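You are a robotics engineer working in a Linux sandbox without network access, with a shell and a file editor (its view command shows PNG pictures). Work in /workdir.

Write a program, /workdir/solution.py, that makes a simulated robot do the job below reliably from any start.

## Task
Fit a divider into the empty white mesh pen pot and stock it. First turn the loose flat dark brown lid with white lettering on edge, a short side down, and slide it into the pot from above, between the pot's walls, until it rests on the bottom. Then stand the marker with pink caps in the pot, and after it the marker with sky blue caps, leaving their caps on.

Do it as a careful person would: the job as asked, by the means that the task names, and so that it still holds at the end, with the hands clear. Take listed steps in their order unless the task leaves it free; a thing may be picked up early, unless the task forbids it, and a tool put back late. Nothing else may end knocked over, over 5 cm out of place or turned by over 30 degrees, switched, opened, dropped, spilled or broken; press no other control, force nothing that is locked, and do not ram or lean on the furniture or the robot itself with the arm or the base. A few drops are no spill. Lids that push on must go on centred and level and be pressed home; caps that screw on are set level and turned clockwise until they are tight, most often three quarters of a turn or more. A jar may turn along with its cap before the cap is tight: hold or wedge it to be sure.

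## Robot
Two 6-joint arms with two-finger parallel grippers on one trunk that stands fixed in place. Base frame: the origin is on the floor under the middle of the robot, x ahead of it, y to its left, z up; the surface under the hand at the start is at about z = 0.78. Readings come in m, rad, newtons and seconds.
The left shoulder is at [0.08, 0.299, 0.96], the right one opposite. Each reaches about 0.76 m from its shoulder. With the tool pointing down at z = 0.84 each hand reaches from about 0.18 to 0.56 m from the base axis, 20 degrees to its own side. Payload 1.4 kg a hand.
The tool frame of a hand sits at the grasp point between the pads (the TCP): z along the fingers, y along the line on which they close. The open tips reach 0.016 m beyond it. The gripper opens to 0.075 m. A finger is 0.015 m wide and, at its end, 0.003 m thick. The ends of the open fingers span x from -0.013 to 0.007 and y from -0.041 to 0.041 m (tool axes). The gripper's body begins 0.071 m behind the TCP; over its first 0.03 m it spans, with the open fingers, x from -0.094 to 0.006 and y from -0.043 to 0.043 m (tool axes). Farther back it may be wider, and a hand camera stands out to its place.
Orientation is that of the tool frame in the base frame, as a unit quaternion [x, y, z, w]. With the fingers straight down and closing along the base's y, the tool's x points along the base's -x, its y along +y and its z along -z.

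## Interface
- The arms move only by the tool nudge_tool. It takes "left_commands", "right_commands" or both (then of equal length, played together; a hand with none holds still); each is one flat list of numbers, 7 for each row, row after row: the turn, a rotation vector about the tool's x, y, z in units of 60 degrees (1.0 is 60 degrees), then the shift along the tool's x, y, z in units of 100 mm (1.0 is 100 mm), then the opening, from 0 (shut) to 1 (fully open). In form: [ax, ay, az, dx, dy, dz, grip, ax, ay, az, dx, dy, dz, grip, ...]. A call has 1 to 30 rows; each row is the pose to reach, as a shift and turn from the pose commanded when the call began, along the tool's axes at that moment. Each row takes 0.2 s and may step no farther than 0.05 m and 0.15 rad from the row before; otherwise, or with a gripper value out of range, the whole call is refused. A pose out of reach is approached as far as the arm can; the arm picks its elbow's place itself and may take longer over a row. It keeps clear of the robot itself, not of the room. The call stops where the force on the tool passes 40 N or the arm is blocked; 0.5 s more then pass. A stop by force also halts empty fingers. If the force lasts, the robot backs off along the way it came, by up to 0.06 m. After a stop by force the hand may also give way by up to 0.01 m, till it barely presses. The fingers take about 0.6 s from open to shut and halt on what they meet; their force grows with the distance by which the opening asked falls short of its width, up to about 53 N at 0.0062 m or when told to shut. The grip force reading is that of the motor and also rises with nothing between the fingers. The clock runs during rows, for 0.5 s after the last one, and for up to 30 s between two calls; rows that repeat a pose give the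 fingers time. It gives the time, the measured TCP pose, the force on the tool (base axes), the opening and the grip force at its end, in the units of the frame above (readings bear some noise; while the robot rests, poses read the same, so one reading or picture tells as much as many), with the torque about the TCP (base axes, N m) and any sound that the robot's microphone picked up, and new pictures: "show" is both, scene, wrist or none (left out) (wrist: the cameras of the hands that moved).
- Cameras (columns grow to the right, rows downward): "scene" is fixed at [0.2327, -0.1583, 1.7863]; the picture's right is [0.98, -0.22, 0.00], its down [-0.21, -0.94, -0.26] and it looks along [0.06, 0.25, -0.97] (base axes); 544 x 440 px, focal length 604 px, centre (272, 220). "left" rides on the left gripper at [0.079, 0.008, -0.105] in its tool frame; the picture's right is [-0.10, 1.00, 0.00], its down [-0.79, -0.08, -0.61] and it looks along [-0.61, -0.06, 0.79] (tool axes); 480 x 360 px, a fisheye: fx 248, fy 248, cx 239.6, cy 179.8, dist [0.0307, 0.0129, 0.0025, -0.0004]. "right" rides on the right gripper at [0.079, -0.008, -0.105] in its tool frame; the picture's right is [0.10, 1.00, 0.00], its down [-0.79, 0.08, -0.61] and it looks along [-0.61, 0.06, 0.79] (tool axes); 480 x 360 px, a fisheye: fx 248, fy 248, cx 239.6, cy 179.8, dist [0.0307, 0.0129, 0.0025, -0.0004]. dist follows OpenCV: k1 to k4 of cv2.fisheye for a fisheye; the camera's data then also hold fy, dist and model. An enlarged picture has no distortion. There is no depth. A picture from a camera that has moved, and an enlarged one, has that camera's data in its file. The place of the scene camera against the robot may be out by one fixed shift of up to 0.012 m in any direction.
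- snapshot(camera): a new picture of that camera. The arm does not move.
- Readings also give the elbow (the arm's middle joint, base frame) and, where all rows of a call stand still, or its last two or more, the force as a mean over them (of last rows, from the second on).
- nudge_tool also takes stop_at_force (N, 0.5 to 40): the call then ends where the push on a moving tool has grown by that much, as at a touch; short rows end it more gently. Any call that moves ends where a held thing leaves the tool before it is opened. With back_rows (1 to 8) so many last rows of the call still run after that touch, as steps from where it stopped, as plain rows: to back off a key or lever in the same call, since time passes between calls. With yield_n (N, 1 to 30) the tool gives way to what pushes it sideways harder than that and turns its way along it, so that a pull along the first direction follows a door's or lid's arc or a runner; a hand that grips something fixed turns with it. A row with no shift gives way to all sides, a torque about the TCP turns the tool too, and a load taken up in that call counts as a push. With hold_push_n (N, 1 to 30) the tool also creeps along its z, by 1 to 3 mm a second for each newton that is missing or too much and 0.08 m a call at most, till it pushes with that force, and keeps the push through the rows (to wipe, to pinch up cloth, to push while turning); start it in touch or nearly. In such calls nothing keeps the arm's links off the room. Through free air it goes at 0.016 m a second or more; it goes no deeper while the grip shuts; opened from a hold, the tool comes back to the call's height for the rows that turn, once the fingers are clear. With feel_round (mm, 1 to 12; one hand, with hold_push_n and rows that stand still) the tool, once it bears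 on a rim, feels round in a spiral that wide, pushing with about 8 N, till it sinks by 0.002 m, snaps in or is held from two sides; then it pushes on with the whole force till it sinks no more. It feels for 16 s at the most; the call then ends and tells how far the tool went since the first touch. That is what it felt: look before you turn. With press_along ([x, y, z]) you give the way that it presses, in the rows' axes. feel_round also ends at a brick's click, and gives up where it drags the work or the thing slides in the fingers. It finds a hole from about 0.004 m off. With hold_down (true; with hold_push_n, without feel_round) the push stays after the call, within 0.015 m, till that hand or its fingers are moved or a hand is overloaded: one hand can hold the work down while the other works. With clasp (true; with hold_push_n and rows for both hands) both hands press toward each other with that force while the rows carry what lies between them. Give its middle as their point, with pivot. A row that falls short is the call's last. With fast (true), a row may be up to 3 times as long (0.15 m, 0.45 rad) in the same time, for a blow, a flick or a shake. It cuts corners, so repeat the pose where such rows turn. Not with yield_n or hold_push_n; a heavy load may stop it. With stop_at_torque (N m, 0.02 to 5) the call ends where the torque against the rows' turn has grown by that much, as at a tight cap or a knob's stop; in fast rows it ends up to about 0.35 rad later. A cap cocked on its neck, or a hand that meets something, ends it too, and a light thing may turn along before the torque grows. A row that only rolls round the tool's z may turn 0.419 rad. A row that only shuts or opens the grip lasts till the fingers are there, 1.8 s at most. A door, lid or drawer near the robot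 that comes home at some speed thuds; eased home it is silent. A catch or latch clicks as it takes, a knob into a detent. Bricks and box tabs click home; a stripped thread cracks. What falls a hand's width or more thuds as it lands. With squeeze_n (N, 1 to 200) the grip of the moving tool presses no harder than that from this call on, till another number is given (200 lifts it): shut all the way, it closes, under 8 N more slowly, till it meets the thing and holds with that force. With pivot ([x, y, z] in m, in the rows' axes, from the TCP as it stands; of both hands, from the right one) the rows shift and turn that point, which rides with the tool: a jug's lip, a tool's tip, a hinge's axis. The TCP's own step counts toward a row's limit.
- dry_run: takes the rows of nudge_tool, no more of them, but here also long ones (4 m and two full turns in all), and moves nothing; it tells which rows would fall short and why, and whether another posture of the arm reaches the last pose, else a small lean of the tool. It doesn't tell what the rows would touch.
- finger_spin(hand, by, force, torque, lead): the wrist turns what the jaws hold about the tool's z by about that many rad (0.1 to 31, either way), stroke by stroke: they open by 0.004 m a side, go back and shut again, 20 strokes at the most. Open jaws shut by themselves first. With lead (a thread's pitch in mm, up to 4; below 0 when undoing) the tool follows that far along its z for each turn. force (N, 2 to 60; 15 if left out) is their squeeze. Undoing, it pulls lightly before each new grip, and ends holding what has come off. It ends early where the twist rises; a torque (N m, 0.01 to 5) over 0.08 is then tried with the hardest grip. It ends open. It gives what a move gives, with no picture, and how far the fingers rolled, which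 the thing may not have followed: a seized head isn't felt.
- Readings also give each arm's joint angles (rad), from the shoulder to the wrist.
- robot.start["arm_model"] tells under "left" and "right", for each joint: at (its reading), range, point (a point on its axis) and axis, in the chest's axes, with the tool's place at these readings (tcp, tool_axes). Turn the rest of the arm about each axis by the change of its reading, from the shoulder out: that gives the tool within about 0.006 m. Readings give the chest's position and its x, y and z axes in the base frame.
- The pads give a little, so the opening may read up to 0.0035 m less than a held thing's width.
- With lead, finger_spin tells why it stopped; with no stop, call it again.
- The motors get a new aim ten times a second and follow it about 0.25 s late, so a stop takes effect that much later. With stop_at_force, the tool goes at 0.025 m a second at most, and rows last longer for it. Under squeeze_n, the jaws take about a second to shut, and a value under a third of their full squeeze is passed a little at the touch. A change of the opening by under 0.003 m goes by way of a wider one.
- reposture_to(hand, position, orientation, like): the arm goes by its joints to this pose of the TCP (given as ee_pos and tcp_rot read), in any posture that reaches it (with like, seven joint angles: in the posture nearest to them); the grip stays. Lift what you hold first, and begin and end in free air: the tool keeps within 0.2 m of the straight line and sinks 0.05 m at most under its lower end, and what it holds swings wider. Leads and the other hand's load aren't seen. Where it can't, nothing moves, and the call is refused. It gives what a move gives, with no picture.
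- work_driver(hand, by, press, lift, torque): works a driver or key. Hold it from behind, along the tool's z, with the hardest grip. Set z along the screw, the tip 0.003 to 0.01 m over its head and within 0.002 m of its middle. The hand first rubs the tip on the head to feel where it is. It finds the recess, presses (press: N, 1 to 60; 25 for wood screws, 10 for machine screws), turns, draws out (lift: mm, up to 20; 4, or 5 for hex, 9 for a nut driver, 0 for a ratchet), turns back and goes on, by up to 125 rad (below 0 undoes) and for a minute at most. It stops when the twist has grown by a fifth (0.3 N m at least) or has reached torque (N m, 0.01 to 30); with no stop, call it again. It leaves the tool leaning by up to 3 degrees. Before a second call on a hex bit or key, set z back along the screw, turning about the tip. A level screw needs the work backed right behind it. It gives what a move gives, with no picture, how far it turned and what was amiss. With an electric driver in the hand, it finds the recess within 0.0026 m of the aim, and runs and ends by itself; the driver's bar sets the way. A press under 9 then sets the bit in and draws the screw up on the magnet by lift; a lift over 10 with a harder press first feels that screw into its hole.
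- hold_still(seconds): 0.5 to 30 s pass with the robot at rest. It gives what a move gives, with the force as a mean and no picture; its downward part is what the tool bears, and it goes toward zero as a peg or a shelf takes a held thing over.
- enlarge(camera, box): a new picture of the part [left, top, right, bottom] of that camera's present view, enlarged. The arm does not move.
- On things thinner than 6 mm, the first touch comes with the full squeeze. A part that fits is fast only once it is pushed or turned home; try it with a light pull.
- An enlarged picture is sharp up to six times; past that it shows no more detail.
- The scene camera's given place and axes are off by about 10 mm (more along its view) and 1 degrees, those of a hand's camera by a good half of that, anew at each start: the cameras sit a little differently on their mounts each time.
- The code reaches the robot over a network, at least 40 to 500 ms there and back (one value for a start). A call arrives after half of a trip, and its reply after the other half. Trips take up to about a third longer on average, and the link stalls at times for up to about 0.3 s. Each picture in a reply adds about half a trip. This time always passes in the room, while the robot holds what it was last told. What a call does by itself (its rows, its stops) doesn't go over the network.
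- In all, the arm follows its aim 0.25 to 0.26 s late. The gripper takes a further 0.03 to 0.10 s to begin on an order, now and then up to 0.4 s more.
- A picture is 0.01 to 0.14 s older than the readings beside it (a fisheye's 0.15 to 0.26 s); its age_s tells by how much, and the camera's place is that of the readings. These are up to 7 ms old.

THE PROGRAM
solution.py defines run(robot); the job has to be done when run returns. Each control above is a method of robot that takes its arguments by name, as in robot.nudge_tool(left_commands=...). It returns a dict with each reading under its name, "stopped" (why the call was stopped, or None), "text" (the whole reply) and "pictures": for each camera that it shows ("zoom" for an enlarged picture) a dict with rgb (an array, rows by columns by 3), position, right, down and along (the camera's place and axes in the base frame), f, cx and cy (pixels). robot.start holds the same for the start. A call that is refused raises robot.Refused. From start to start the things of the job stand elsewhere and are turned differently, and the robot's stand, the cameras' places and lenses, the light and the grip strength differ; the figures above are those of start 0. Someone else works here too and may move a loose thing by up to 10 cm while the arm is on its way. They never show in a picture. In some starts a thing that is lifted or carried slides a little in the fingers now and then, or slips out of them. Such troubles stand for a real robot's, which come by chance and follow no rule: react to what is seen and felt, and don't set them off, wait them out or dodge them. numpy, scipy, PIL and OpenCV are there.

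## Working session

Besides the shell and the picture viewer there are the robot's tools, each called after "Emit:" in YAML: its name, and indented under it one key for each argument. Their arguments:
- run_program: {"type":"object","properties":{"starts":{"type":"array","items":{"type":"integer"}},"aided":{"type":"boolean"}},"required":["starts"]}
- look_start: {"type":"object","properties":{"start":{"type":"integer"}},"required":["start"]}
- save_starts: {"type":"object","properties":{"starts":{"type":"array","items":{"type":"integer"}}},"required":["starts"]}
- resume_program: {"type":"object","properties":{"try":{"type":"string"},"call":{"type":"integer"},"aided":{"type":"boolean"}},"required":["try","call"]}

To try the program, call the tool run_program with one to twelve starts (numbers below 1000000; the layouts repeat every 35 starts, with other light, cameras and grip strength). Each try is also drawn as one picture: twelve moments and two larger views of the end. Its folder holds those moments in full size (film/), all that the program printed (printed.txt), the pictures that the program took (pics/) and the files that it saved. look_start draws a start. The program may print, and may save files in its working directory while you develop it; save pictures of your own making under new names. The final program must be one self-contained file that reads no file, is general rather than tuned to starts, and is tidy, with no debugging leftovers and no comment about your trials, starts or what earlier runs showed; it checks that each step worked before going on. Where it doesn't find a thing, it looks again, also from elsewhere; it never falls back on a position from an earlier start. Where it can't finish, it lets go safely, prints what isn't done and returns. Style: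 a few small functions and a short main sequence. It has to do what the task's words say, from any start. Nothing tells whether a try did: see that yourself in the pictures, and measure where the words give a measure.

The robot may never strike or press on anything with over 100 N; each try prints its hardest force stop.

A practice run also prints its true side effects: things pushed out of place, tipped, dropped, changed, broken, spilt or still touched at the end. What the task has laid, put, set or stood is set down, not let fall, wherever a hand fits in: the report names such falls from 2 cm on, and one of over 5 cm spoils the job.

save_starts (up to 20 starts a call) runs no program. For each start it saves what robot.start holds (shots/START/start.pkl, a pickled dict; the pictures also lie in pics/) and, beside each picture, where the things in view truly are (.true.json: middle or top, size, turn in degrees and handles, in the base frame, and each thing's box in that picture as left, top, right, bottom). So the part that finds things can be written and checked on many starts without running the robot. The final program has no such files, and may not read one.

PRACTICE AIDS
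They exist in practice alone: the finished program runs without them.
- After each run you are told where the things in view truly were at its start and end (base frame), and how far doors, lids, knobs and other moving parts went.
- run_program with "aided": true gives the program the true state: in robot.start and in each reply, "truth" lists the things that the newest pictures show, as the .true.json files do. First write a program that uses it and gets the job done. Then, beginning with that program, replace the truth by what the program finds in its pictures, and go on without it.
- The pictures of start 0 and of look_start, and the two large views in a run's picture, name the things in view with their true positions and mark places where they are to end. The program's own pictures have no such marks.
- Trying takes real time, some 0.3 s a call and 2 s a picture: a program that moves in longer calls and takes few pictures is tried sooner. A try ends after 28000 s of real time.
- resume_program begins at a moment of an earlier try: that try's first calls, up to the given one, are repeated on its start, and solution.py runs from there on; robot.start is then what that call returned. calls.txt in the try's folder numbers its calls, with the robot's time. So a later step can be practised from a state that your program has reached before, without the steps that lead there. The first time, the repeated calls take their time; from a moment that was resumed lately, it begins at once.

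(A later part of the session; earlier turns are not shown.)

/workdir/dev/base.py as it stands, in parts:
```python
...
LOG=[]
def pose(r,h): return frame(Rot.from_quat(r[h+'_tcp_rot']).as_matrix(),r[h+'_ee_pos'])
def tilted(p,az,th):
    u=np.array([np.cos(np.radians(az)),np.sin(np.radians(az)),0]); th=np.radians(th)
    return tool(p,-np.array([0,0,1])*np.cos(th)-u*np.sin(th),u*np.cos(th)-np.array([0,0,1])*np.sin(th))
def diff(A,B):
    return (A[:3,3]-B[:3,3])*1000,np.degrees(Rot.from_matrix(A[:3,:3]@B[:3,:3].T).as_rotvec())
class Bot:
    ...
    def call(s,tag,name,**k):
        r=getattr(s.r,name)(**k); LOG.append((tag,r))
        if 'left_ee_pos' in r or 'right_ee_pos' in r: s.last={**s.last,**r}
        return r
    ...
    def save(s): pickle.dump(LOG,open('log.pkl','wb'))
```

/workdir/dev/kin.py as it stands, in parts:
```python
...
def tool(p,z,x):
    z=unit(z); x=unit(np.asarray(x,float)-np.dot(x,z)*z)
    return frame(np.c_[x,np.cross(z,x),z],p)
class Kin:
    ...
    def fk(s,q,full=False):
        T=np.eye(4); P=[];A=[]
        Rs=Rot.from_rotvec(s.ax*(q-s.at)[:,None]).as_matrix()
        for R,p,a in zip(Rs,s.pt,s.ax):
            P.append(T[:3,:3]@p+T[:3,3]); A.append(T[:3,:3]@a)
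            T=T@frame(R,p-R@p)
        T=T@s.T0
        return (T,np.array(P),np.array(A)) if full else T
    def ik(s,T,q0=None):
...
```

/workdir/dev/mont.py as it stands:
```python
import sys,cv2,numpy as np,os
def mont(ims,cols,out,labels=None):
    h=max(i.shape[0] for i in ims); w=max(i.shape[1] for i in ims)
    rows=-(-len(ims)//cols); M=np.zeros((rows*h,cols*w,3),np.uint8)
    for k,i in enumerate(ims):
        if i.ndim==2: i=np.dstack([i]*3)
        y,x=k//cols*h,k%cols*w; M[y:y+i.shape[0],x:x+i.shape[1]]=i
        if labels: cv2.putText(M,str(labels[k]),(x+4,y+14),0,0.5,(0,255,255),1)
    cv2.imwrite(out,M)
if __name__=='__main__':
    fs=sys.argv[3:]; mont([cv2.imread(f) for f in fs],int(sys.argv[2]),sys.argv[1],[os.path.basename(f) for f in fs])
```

```bash
cd /workdir && cat >> dev/base.py <<'E'
Z=np.array([0,0,1.])
def heading(az): return np.array([np.cos(np.radians(az)),np.sin(np.radians(az)),0])
def pick(p,az,th):
    u=heading(az); th=np.radians(th)
    return tool(p,-Z*np.cos(th)-u*np.sin(th),-u*np.cos(th)+Z*np.sin(th))
E
cat > dev/e2.py <<'E'
def run(robot):
    b=Bot(robot); K={h:Kin(robot.start,h) for h in('left','right')}
    def go(h,T,**k):
        r=b.go(h,T,**k)
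        q=np.array(r[h+'_joint angles'])[[0,1,3,4,5,6]]
        qm,_=K[h].ik(pose(r,h),q); qc,_=K[h].ik(T,qm)
        print('      lag mrad',np.round((qc-qm)*1000,1),'q',q)
        LOG.append(('cmd',dict(h=h,T=T,qc=qc,qm=qm)))
    try:
        go('left',tilted([.30,.40,.98],180,0),tag='park')
        go('right',tilted([.30,-.40,.98],180,0),tag='park')
        b.call('sc','snapshot',camera='scene')
        go('right',pick([.4,-.14,.93],-90,0),tag='h0')
        for z in (.90,.87,.84,.82):
            go('right',pick([.4,-.14,z],-90,30),tag='hl',show='wrist')
        b.call('zl','enlarge',camera='right',box=[120,30,360,270])
        go('right',pick([.4,-.14,.84],-90,30),tag='hl',show='wrist')
        go('right',pick([.4,-.14,.9],-90,30),tag='hl',show='wrist')
        go('right',pick([.35,-.14,.98],-110,0),tag='mid')
        go('right',tilted([.33,-.10,.98],-140,30),tag='mid')
        a=heading(-136)
        for back,z in ((.12,.96),(.08,.93),(.08,.96),(.04,.975),(0,.975),(0,.95),(0,.92),(0,.90),(0,.975)):
            go('right',tilted(np.array([.421,.044,z])+a*back,-136,60),tag='pot',show='wrist')
        go('right',tilted([.33,-.06,.96],180,45),tag='present')
        go('left',tilted([.33,.20,.98],100,45),tag='viewer')
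        go('left',tilted([.33,.07,.975],90,50),tag='viewer',show='wrist')
        go('left',tilted([.36,.07,1.02],90,45),tag='viewer',show='wrist')
        b.call('zf','enlarge',camera='left',box=[140,0,340,200])
        go('left',tilted([.33,.20,.98],100,45),tag='viewer')
        go('left',pick([.37,.24,.93],90,0),tag='h0')
        for z in (.88,.85,.82):
            go('left',pick([.37,.24,z],90,30),tag='hm',show='wrist')
        b.call('zm','enlarge',camera='left',box=[120,30,360,270])
        rng=np.random.default_rng(0)
        for i in range(12):
            go('left',pick(np.array([.37,.24,.86])+rng.normal(size=3)*.008,90,30),tag='rnd')
    finally:
        b.save()
E
cat dev/kin.py dev/base.py dev/e2.py > solution.py
```

```text
(no output)
```

Emit:
run_program:
  starts: [0]
  aided: true

```text
start 0: the program ran to its end; ended at 56 s after 45 calls; force stops 0; side effects: none; picture: runs/004_start0/film.png
truly, at the start (base frame, m): brown ink pad lid middle [0.4, -0.1, 0.786], turned -90.0 degrees; pen pot top [0.421, 0.044, 0.784], turned 61.0 degrees; pink marker middle [0.37, 0.215, 0.787], turned 0.0 degrees; sky blue marker middle [0.46, 0.235, 0.787], turned 0.0 degrees; pink brush tip cap middle [0.37, 0.262, 0.787], turned 0.0 degrees; sky blue brush tip cap middle [0.46, 0.282, 0.787], turned 0.0 degrees; pink fine tip cap middle [0.37, 0.138, 0.787], turned 180.0 degrees; sky blue fine tip cap middle [0.46, 0.158, 0.787], turned 180.0 degrees; pen pot middle [0.421, 0.044, 0.829], turned 61.0 degrees; dotted embossing plate middle [0.575, -0.475, 0.783], turned -88.0 degrees; dark green fine tip cap middle [0.609, 0.322, 0.787], turned 54.0 degrees; green card strip middle [0.59, -0.31, 0.78]; dark green marker middle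 [0.672, 0.278, 0.787], turned -126.0 degrees; turtle card strip middle [0.642, 0.125, 0.784]; stamp scrubber middle [0.575, 0.54, 0.786], turned -88.0 degrees; white card panel middle [0.598, -0.195, 0.78]
truly, at the end (base frame, m): brown ink pad lid middle [0.4, -0.1, 0.786], turned -90.0 degrees; pen pot top [0.421, 0.044, 0.784], turned 61.0 degrees; pink marker middle [0.37, 0.215, 0.787], turned 0.0 degrees; sky blue marker middle [0.46, 0.235, 0.787], turned 0.0 degrees; pink brush tip cap middle [0.37, 0.262, 0.787], turned 0.0 degrees; sky blue brush tip cap middle [0.46, 0.282, 0.787], turned 0.0 degrees; pink fine tip cap middle [0.37, 0.138, 0.787], turned 180.0 degrees; sky blue fine tip cap middle [0.46, 0.158, 0.787], turned 180.0 degrees; pen pot middle [0.421, 0.044, 0.829], turned 61.0 degrees; dark green fine tip cap middle [0.609, 0.322, 0.787], turned 54.0 degrees; dark green marker middle [0.672, 0.278, 0.787], turned -126.0 degrees; turtle card strip middle [0.642, 0.125, 0.784]; grid paper pad middle [0.646, 0.092, 0.782], turned -92.0 degrees; light green fine tip cap middle [0.692, 0.303, 0.787], turned 61.0 degrees; dark green brush tip cap middle [0.71, 0.251, 0.787], turned -126.0 degrees; light green marker middle [0.626, 0.004, 0.79], turned 157.0 degrees
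truly, parts that move: spray button slides from 0 (shut) to 6 (open) mm: -0 at the start, -0 to -0 on the way, -0 at the end
0.5129 -0.3549 -0.0726] None [0.8, 0.0, 1.7] 0.0749
      lag mrad [-2.1 11.8  2.4 -5.5 -7.4 -1.9] q [-0.194  0.482  2.094  0.67   1.065  1.347]
rnd left t 47.9 err [-3.3058  0.6568 -5.5234] [ 0.3355  0.6471 -0.0895] None [0.4, -0.9, -2.3] 0.0749
      lag mrad [  0.9  -8.5 -11.5   9.2  -8.1   1.7] q [-0.192  0.389  2.051  0.822  1.065  1.349]
rnd left t 48.7 err [-2.1392  1.2854 -3.4928] [ 0.3355  0.6471 -0.0895] None [0.9, 1.0, -0.9] 0.0749
      lag mrad [ 2.1 -7.9 -2.4 -1.2 -8.2  3.1] q [-0.183  0.391  2.051  0.817  1.065  1.36 ]
rnd left t 49.4 err [-2.232  -1.7766  0.5299] [ 0.2572  0.2138 -0.1412] None [-6.6, -3.4, 0.9] 0.0749
      lag mrad [-6.   8.3 -7.6 -1.1 -4.7 -4.8] q [-0.206  0.433  2.009  0.82   1.065  1.333]
rnd left t 50.2 err [-1.2766  1.6862 -2.5306] [0.3355 0.6891 0.067 ] None [4.0, 1.5, -2.0] 0.0749
      lag mrad [ 3.1 -8.   2.  -5.3 -8.2  1.1] q [-0.188  0.363  2.1    0.798  1.065  1.354]
rnd left t 51.0 err [-0.8998 -0.5497 -0.8327] [ 0.2364  0.7468 -0.0322] None [1.5, -0.7, -0.5] 0.0749
      lag mrad [-4.  -5.   5.  -9.7 -6.1 -4.8] q [-0.197  0.363  2.143  0.761  1.065  1.342]
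rnd left t 51.7 err [-1.9419  2.2541 -0.0696] [ 0.5912 -0.2348  0.0629] None [-4.2, 0.0, 0.6] 0.0749
      lag mrad [  4.7  11.2 -10.5   3.7  -9.7   3.1] q [-0.19   0.365  2.096  0.784  1.065  1.353]
rnd left t 52.5 err [-1.793  -0.6401  0.9283] [ 0.2572 -0.0992 -0.0573] None [-4.2, -1.9, 0.2] 0.0749
      lag mrad [-2.4 10.8 -8.9  1.7 -3.8 -2.1] q [-0.216  0.4    2.033  0.829  1.065  1.321]
rnd left t 53.3 err [-3.5317  1.4216 -0.0121] [ 0.4139  0.0573 -0.0993] None [-2.9, 0.0, 0.9] 0.0749
      lag mrad [  3.4  11.  -12.4  -0.7  -7.8   5. ] q [-0.176  0.401  2.018  0.826  1.063  1.368]
rnd left t 54.0 err [ 1.1722 -0.3521  3.148 ] [ 0.3355 -0.376  -0.1509] None [1.0, -0.1, 1.4] 0.0749
      lag mrad [-3.6  9.4  4.9 -5.8 -4.4 -1.7] q [-0.188  0.415  2.021  0.806  1.063  1.353]
rnd left t 54.8 err [-0.8262 -0.3382 -2.6616] [ 0.1581  0.6264 -0.1678] None [6.3, 1.9, -1.8] 0.0749
      lag mrad [ -2.7 -10.3   3.1  -2.9  -4.7  -0.4] q [-0.185  0.37   2.082  0.806  1.063  1.354]
rnd left t 55.6 err [-0.5231 -0.3266 -0.4262] [ 0.1789  0.4904 -0.0475] None [2.4, -0.3, -0.1] 0.0749
      lag mrad [-2.6 -3.2  4.2 -7.4 -4.4 -2.7] q [-0.192  0.37   2.087  0.803  1.063  1.349]
rnd left t 56.4 err [-1.3268  0.1827  1.357 ] [ 0.3355 -0.1775 -0.0363] None [-4.3, -2.6, 1.1] 0.0749
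      lag mrad [-0.6 11.1 -6.3 -0.3 -5.1 -0.6] q [-0.197  0.387  2.032  0.831  1.063  1.346]
```

```bash
cd /workdir; grep -v "^ *lag" runs/004_start0/printed.txt | head -0; paste - - < runs/004_start0/printed.txt | sed 's/  */ /g' | awk '{print}' | sed -E 's/None.*lag/lag/' | head -32; python3 dev/mont.py /tmp/a.png 4 $(ls runs/004_start0/pics/*.png | grep -v 000_ | tail -n +2| head -16)
python3 dev/mont.py /tmp/b.png 4 $(ls runs/004_start0/pics/*.png | grep -v 000_ | tail -n +18 | head -8)
```

```text
park left t 1.7 err [-1. -1.4 1.9] [0. 0. 0.2292] lag mrad [-2.7 5.2 1.8 -7. 0. -6.7] q [-0.335 0.105 1.707 1.33 1.571 -0.332]
park right t 2.4 err [-0.8 -1.7 0.1] [-0.3438 0. 0. ] lag mrad [ 3.1 2.5 -2.4 1.9 -5.6 3.1] q [-0.342 0.106 1.712 1.321 1.576 -0.342]
h0 right t 5.9 err [-3.5 -0.5 0.9] [ 0.3242 0.3242 -0. ] lag mrad [ 1.5 10.3 -11.4 -2.5 7.1 1.5] q [0.328 0.337 1.627 1.182 1.566 1.899]
hl right t 7.5 err [ 2. -0.1 5. ] [-0.5129 -0.8244 -0.0532] lag mrad [ -2.8 12.6 8.5 -6.3 -10.8 -3.3] q [0.115 0.34 1.909 0.812 1.061 1.703]
hl right t 8.5 err [ 1.8 -0.4 3.7] [-0.5129 -0.7098 0.1453] lag mrad [ -1.8 9.9 7.2 -6.6 -10.2 1.7] q [0.115 0.4 1.967 0.7 1.061 1.702]
hl right t 9.5 err [ 2. -0.7 3. ] [-0.5129 -0.7098 0.1453] lag mrad [ -0.9 9.3 5.3 -4.6 -10.1 2.7] q [0.115 0.468 2.009 0.59 1.061 1.7 ]
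hl right t 10.4 err [ 1.5 -0.8 1.1] [-0.4345 -0.4331 0.0517] lag mrad [-0.1 4.5 3. -1.5 -8.3 1.5] q [0.113 0.524 2.032 0.517 1.059 1.7 ]
hl right t 11.3 err [-4.3 -1.5 -7.9] [-0.5912 1.0593 0.1161] lag mrad [ 0.1 -15.5 -8.6 3.1 -8. 2.9] q [0.113 0.492 2.023 0.579 1.059 1.7 ]
hl right t 12.5 err [-0.9 -0.9 -6.1] [-0.5129 0.626 0.1677] lag mrad [ -0.3 -14.8 -1.1 2.4 -7.5 3.4] q [0.113 0.368 1.918 0.805 1.058 1.698]
mid right t 13.9 err [ 19.9 -1.9 -35.8] [12.1781 -1.57 8.1341] lag mrad [ 138.6 -41.8 -148.4 258.7 202.7 11.2] q [0.264 0.143 1.869 1.063 1.368 2.047]
mid right t 18.9 err [ 16.4 -7.2 -26. ] [11.7995 -1.6897 7.4315] lag mrad [ 165.9 34.2 -195.6 265.2 296.1 162. ] q [ 0.463 -0.101 2.126 0.492 1.239 -0.222]
pot right t 20.5 err [ 8.3208 -2.641 -8.3 ] [12.0922 -2.3573 8.065 ] lag mrad [ 161.3 -46.4 -167.3 379.1 331.8 2.3] q [ 0.592 -0.182 2.608 -0.496 1.225 -0.009]
pot right t 21.5 err [-0.3528 2.2727 -7.9 ] [11.4205 -1.3944 7.9948] lag mrad [ 106.9 -57. -144.9 353.1 280.7 -16.6] q [ 0.649 0.056 2.524 -0.635 1.279 0.01 ]
pot right t 22.3 err [ 0.9472 -0.2273 -9.7 ] [11.6607 -1.5732 7.9491] lag mrad [ 116.8 -30.1 -170.4 356. 289.7 -15.1] q [ 0.641 -0.033 2.475 -0.501 1.274 0.009]
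pot right t 23.3 err [-4.0264 -3.2137 3.5 ] [11.8836 -2.2697 8.0854] lag mrad [ 99.7 37.2 -181. 312.6 273.5 -17.4] q [ 0.658 0.028 2.293 -0.396 1.288 0.012]
pot right t 24.4 err [-7.9 0.9 9.9] [11.9457 -2.416 8.1034] lag mrad [ 72.6 52.6 -178.8 300.3 247.8 -26.4] q [ 0.686 0.157 2.124 -0.361 1.314 0.023]
pot right t 25.1 err [-6.3 8.4 15.3] [12.0971 -2.5243 8.1726] lag mrad [ 60. 29.9 -137.5 286. 237.3 -31.3] q [ 0.7 0.216 2.143 -0.443 1.326 0.026]
pot right t 25.9 err [-5.5 14.1 14.2] [11.8521 -2.1785 8.1108] lag mrad [ 49.3 0.7 -106. 277.3 226.8 -35.4] q [ 0.71 0.302 2.175 -0.555 1.337 0.031]
pot right t 26.8 err [-5.3 17.8 15.6] [11.8836 -2.2697 8.0854] lag mrad [ 41.7 -11.9 -88.3 274.4 219. -37.9] q [ 0.717 0.36 2.189 -0.63 1.344 0.033]
pot right t 28.0 err [-7.4 2.7 3.1] [11.5976 -1.6436 7.5987] lag mrad [ 67.7 34.6 -175.1 301.5 237.4 -34.2] q [ 0.691 0.176 2.119 -0.361 1.325 0.03 ]
present right t 30.0 err [ 12.6 0.8 -14.2] [12.0345 -2.5357 8.4661] lag mrad [ 121.6 122.1 -256.5 397.6 250.1 161. ] q [ 0.796 -0.134 2.286 0.178 1.916 0.585]
viewer left t 33.4 err [0.7 1.9 2.5] [ 0.4367 -0.0773 0.3253] lag mrad [ 2.6 1.6 10.9 -10.3 -8.2 -1.7] q [ 0.056 -0.124 2.007 1.031 0.82 -1.246]
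viewer left t 34.9 err [-3. 3.3 -2.9] [ 0.2062 0.4359 -0.0244] lag mrad [ 5.7 6.1 -14.5 -5.3 2.7 7.6] q [ 0.447 -0.017 2.005 0.686 0.808 -0.932]
viewer left t 35.9 err [-3.9 1. -1. ] [-0.3645 0.1627 -0.2429] lag mrad [ 1.2 13.6 -21. 5.5 8.5 3.1] q [ 0.445 0.105 1.656 0.972 0.869 -0.977]
viewer left t 37.6 err [ 3.4 0.4 -0.4] [ 0.2928 -0.1521 0.1707] lag mrad [-0.9 -9.3 7.8 6.3 -6. -3.6] q [ 0.059 -0.115 2.011 1.012 0.819 -1.243]
h0 left t 43.2 err [-1.6 -0.6 0.2] [-0. -0.3239 -0.4049] lag mrad [ -2.3 9.8 -10.6 6.4 -0.3 4.7] q [0.054 0.155 1.855 1.126 1.571 1.618]
hm left t 44.8 err [ 0.1 -0.4 3. ] [ 0.4139 -0.0993 -0.0573] lag mrad [-4. 9.8 4.2 -8.9 -6.4 -4.2] q [-0.19 0.335 2.014 0.897 1.065 1.353]
hm left t 45.8 err [0.5 0.8 2.9] [ 0.4922 -0.3342 0.0056] lag mrad [-0.6 12.2 1.4 -5.4 -7.2 -1.7] q [-0.195 0.403 2.061 0.782 1.065 1.347]
hm left t 46.8 err [1.1 0.5 2.9] [ 0.5129 -0.3549 -0.0726] lag mrad [-2.1 11.8 2.4 -5.5 -7.4 -1.9] q [-0.194 0.482 2.094 0.67 1.065 1.347]
rnd left t 47.9 err [-3.3058 0.6568 -5.5234] [ 0.3355 0.6471 -0.0895] lag mrad [ 0.9 -8.5 -11.5 9.2 -8.1 1.7] q [-0.192 0.389 2.051 0.822 1.065 1.349]
rnd left t 48.7 err [-2.1392 1.2854 -3.4928] [ 0.3355 0.6471 -0.0895] lag mrad [ 2.1 -7.9 -2.4 -1.2 -8.2 3.1] q [-0.183 0.391 2.051 0.817 1.065 1.36 ]
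rnd left t 49.4 err [-2.232 -1.7766 0.5299] [ 0.2572 0.2138 -0.1412] lag mrad [-6. 8.3 -7.6 -1.1 -4.7 -4.8] q [-0.206 0.433 2.009 0.82 1.065 1.333]
```

View /tmp/a.png

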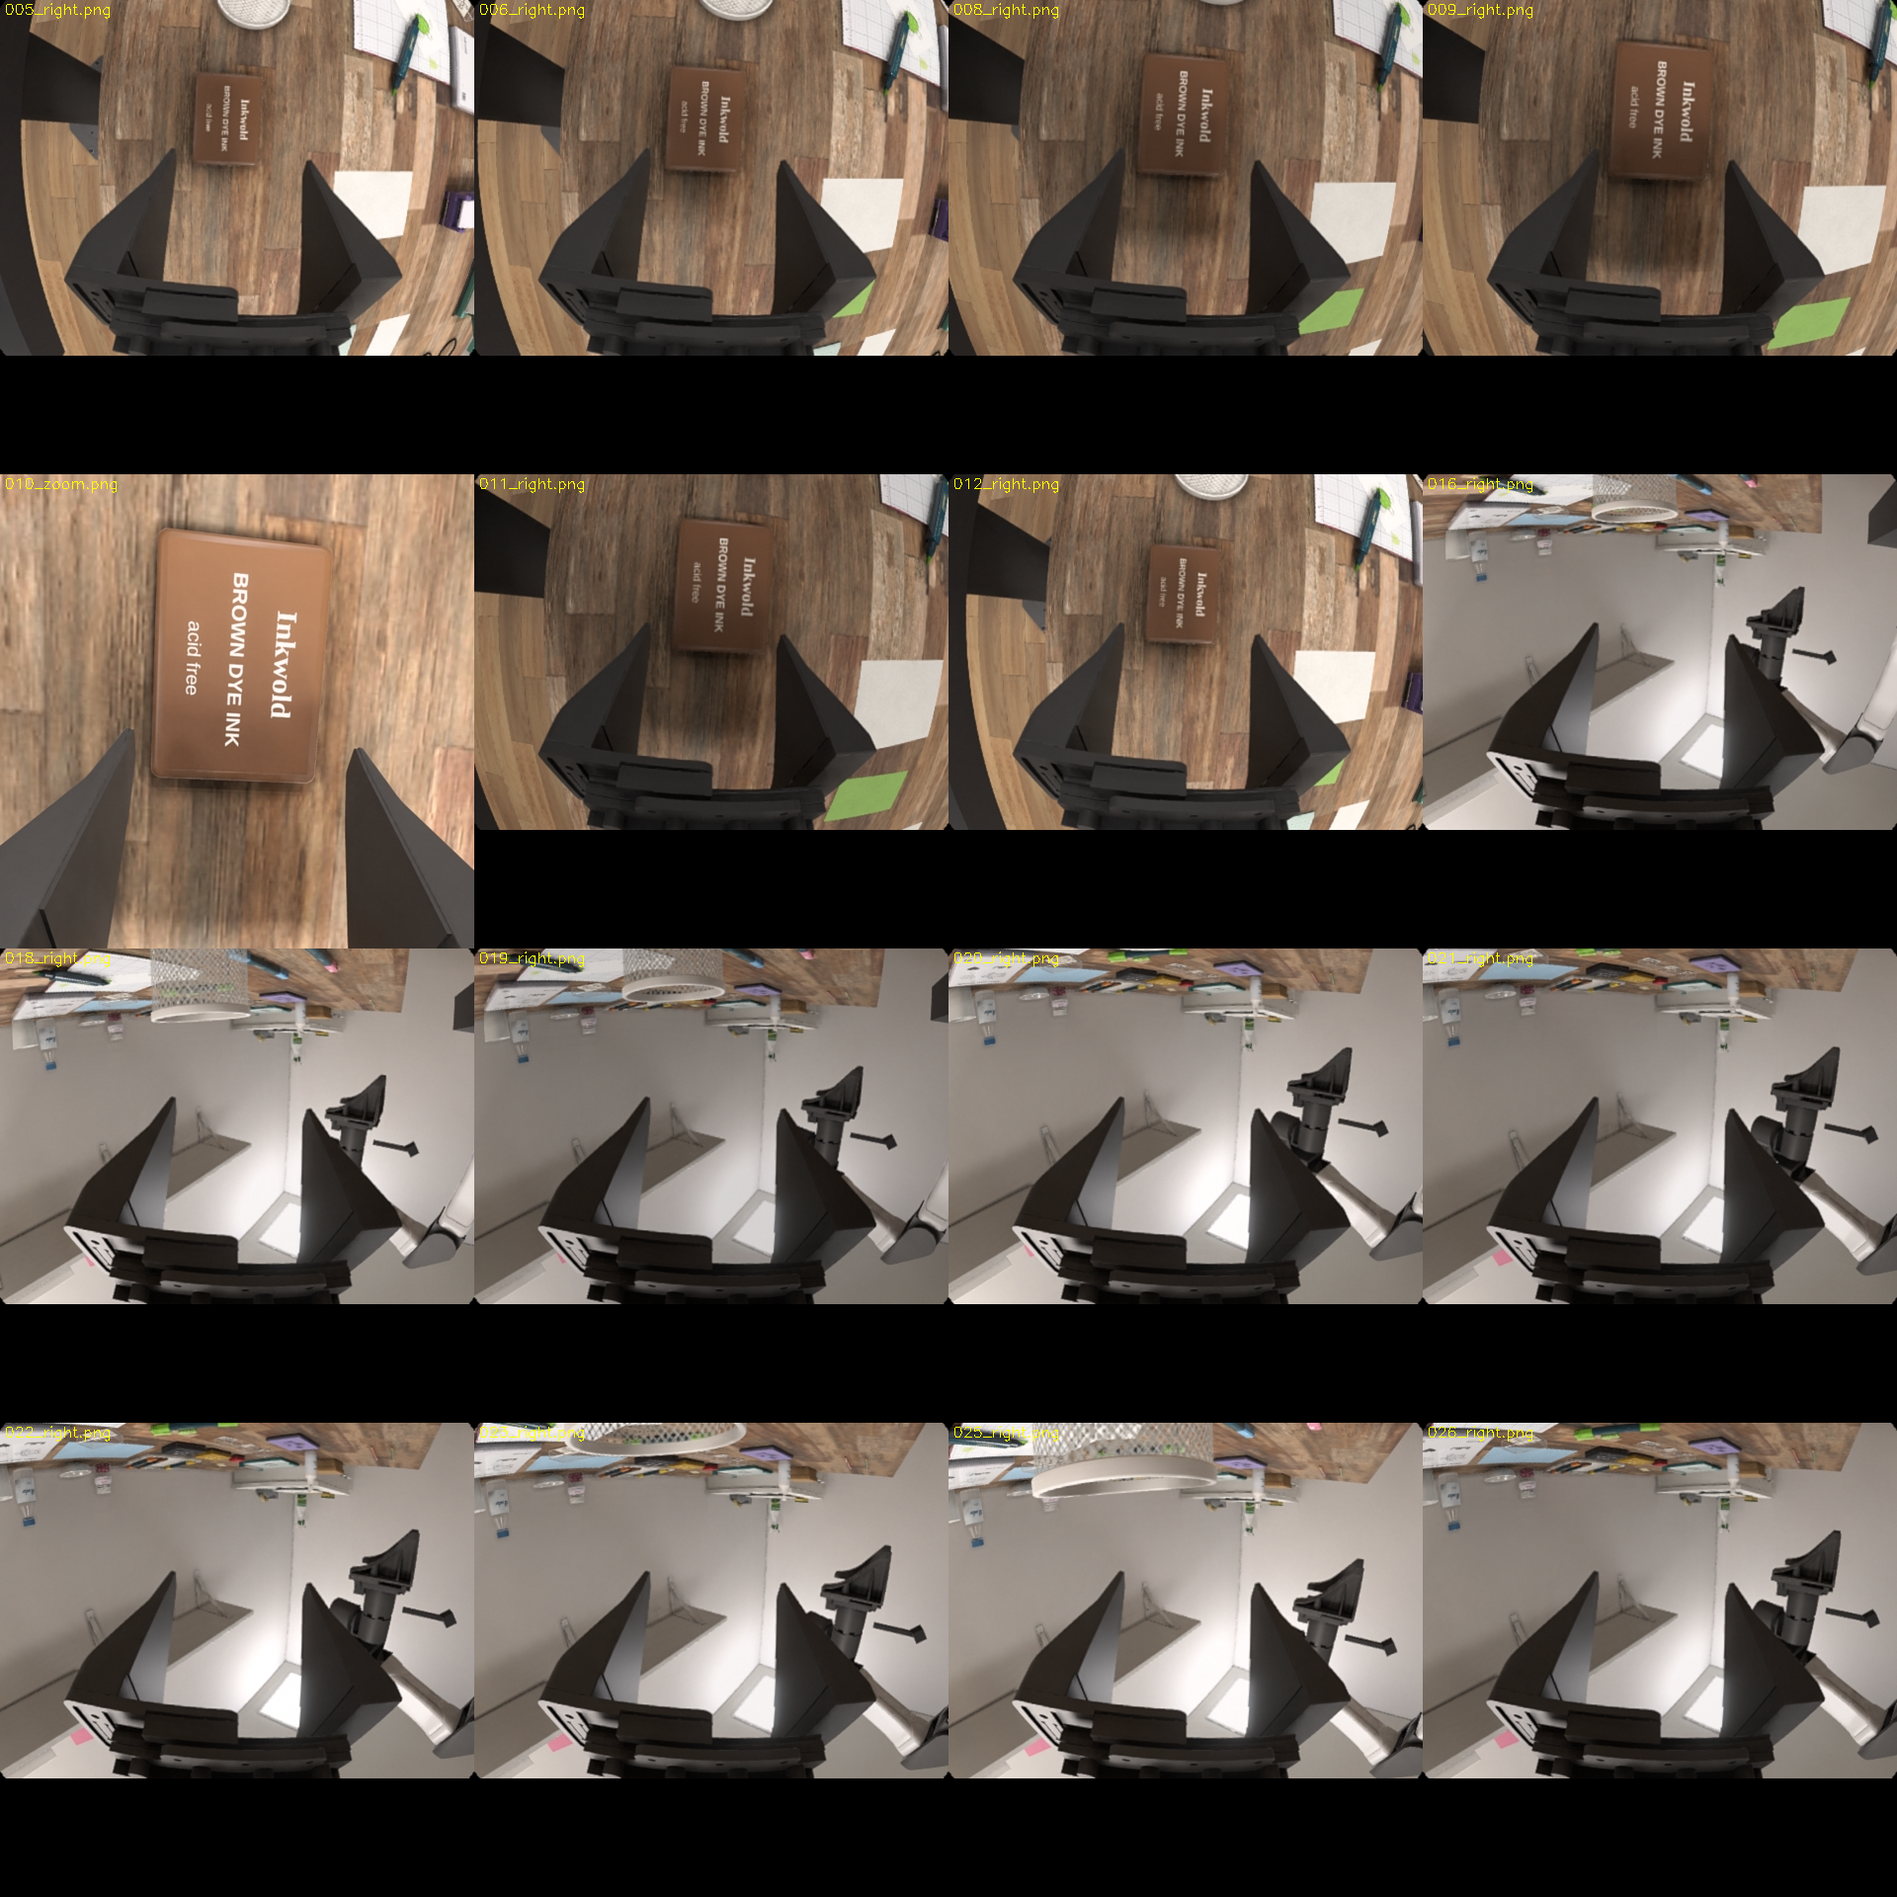

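View /tmp/b.png

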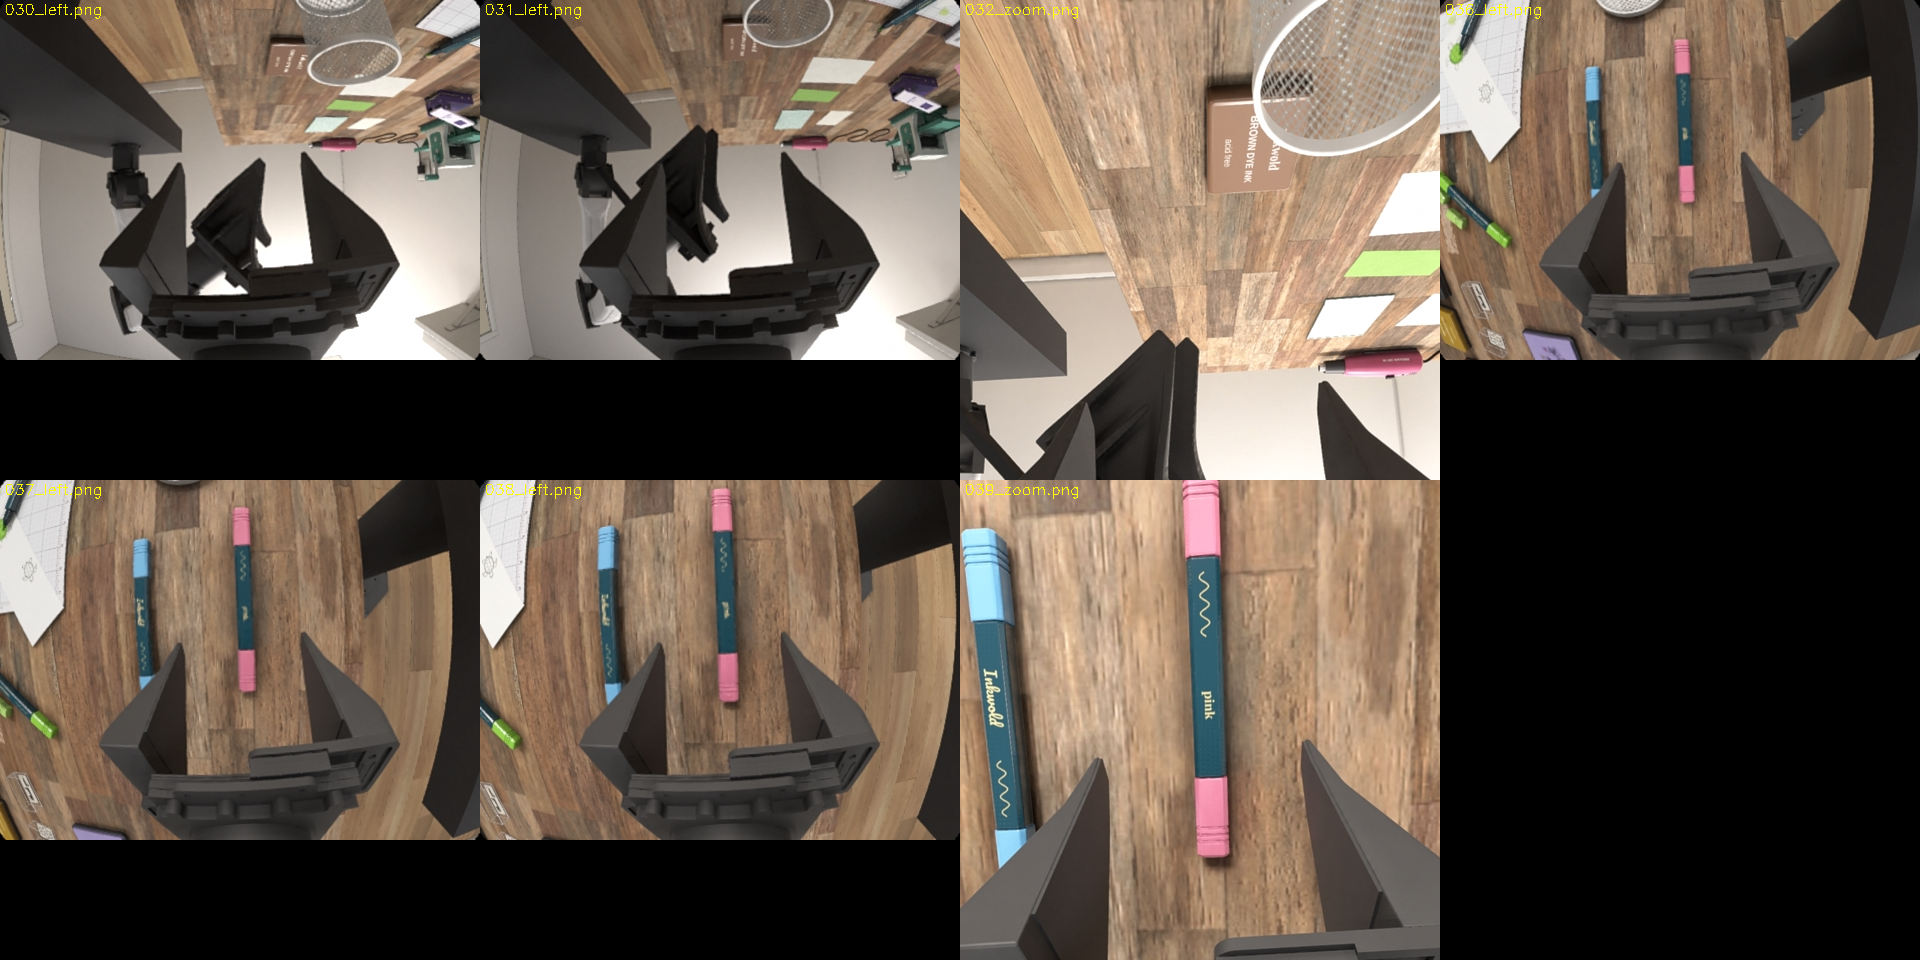

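```bash
cd /workdir && cat > dev/e3.py <<'E'
PLAY=np.array([3.5,10,8,5.5,7,3])*1e-3
class Arm:
    def __init__(s,robot,h):
        s.r=robot; s.h=h; s.k=Kin(robot.start,h); s.last=robot.start; s.way=np.zeros(6); s.grip=1.
    def q(s):
        q=np.array(s.last[s.h+'_joint angles'])[s.k.use]
        return s.k.ik(pose(s.last,s.h),q)[0]
    def play(s,qs,q0,**k):
        B=np.linalg.inv(s.k.fk(q0)); rows=[]
        for q in qs:
            D=B@s.k.fk(q); rows+=list(Rot.from_matrix(D[:3,:3]).as_rotvec()/(np.pi/3))+list(D[:3,3]*10)+[s.grip]
        s.last=s.r.nudge_tool(**{s.h+'_commands':[float(x) for x in rows]},**k)
    def go(s,T,mode,ff=1.,**k):
        q0=s.q(); q1,e=s.k.ik(T,q0); d=q1-q0
        if mode=='ff':
            d=np.where(abs(d)<7e-4,0,d)
            way=np.where(d==0,s.way,np.sign(d)); kick=(way-s.way)*PLAY*ff; s.way=way
        else: kick=0*d; s.way=np.sign(d)
        n=int(np.ceil(max(abs(d).max()/.09,1)))
        qs=[q0+kick+d*f for f in np.arange(1,n+1)/n]
        if mode=='dither':
            qs+=[q1+PLAY*a for a in (2,2,-1.6,-1.6,1.2,1.2,-1.,-1.,0)]
        s.play(qs,q0,**k)
        dp,dr=diff(pose(s.last,s.h),T)
        return np.r_[dp,dr],(s.q()-q1)*1000
def run(robot):
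    a=Arm(robot,'right'); rng=np.random.default_rng(1)
    np.set_printoptions(precision=1,suppress=True,linewidth=200)
    res={}
    for name,base in(('pick',lambda p:pick(np.array([.4,-.18,.88])+p,-90,30)),('ins',lambda p:tilted(np.array([.42,-.04,1.0])+p,-140,60))):
        if name=='ins': a.go(pick([.4,-.25,1.],-70,10),'ff')
        a.go(base(np.zeros(3)),'ff')
        for mode,ff in (('plain',0),('ff',1.),('ff',.7)):
            E=[]
            for i in range(6):
                T=base(rng.normal(size=3)*.005); e=[]
                for it in range(4):
                    x,dq=a.go(T,mode,ff); e.append(np.r_[x,dq])
                E.append(e)
            print(name,mode,ff); print(np.sqrt((np.array(E)**2).mean(0)))
E
cat dev/kin.py dev/base.py dev/e3.py > solution.py
```

```text
(no output)
```

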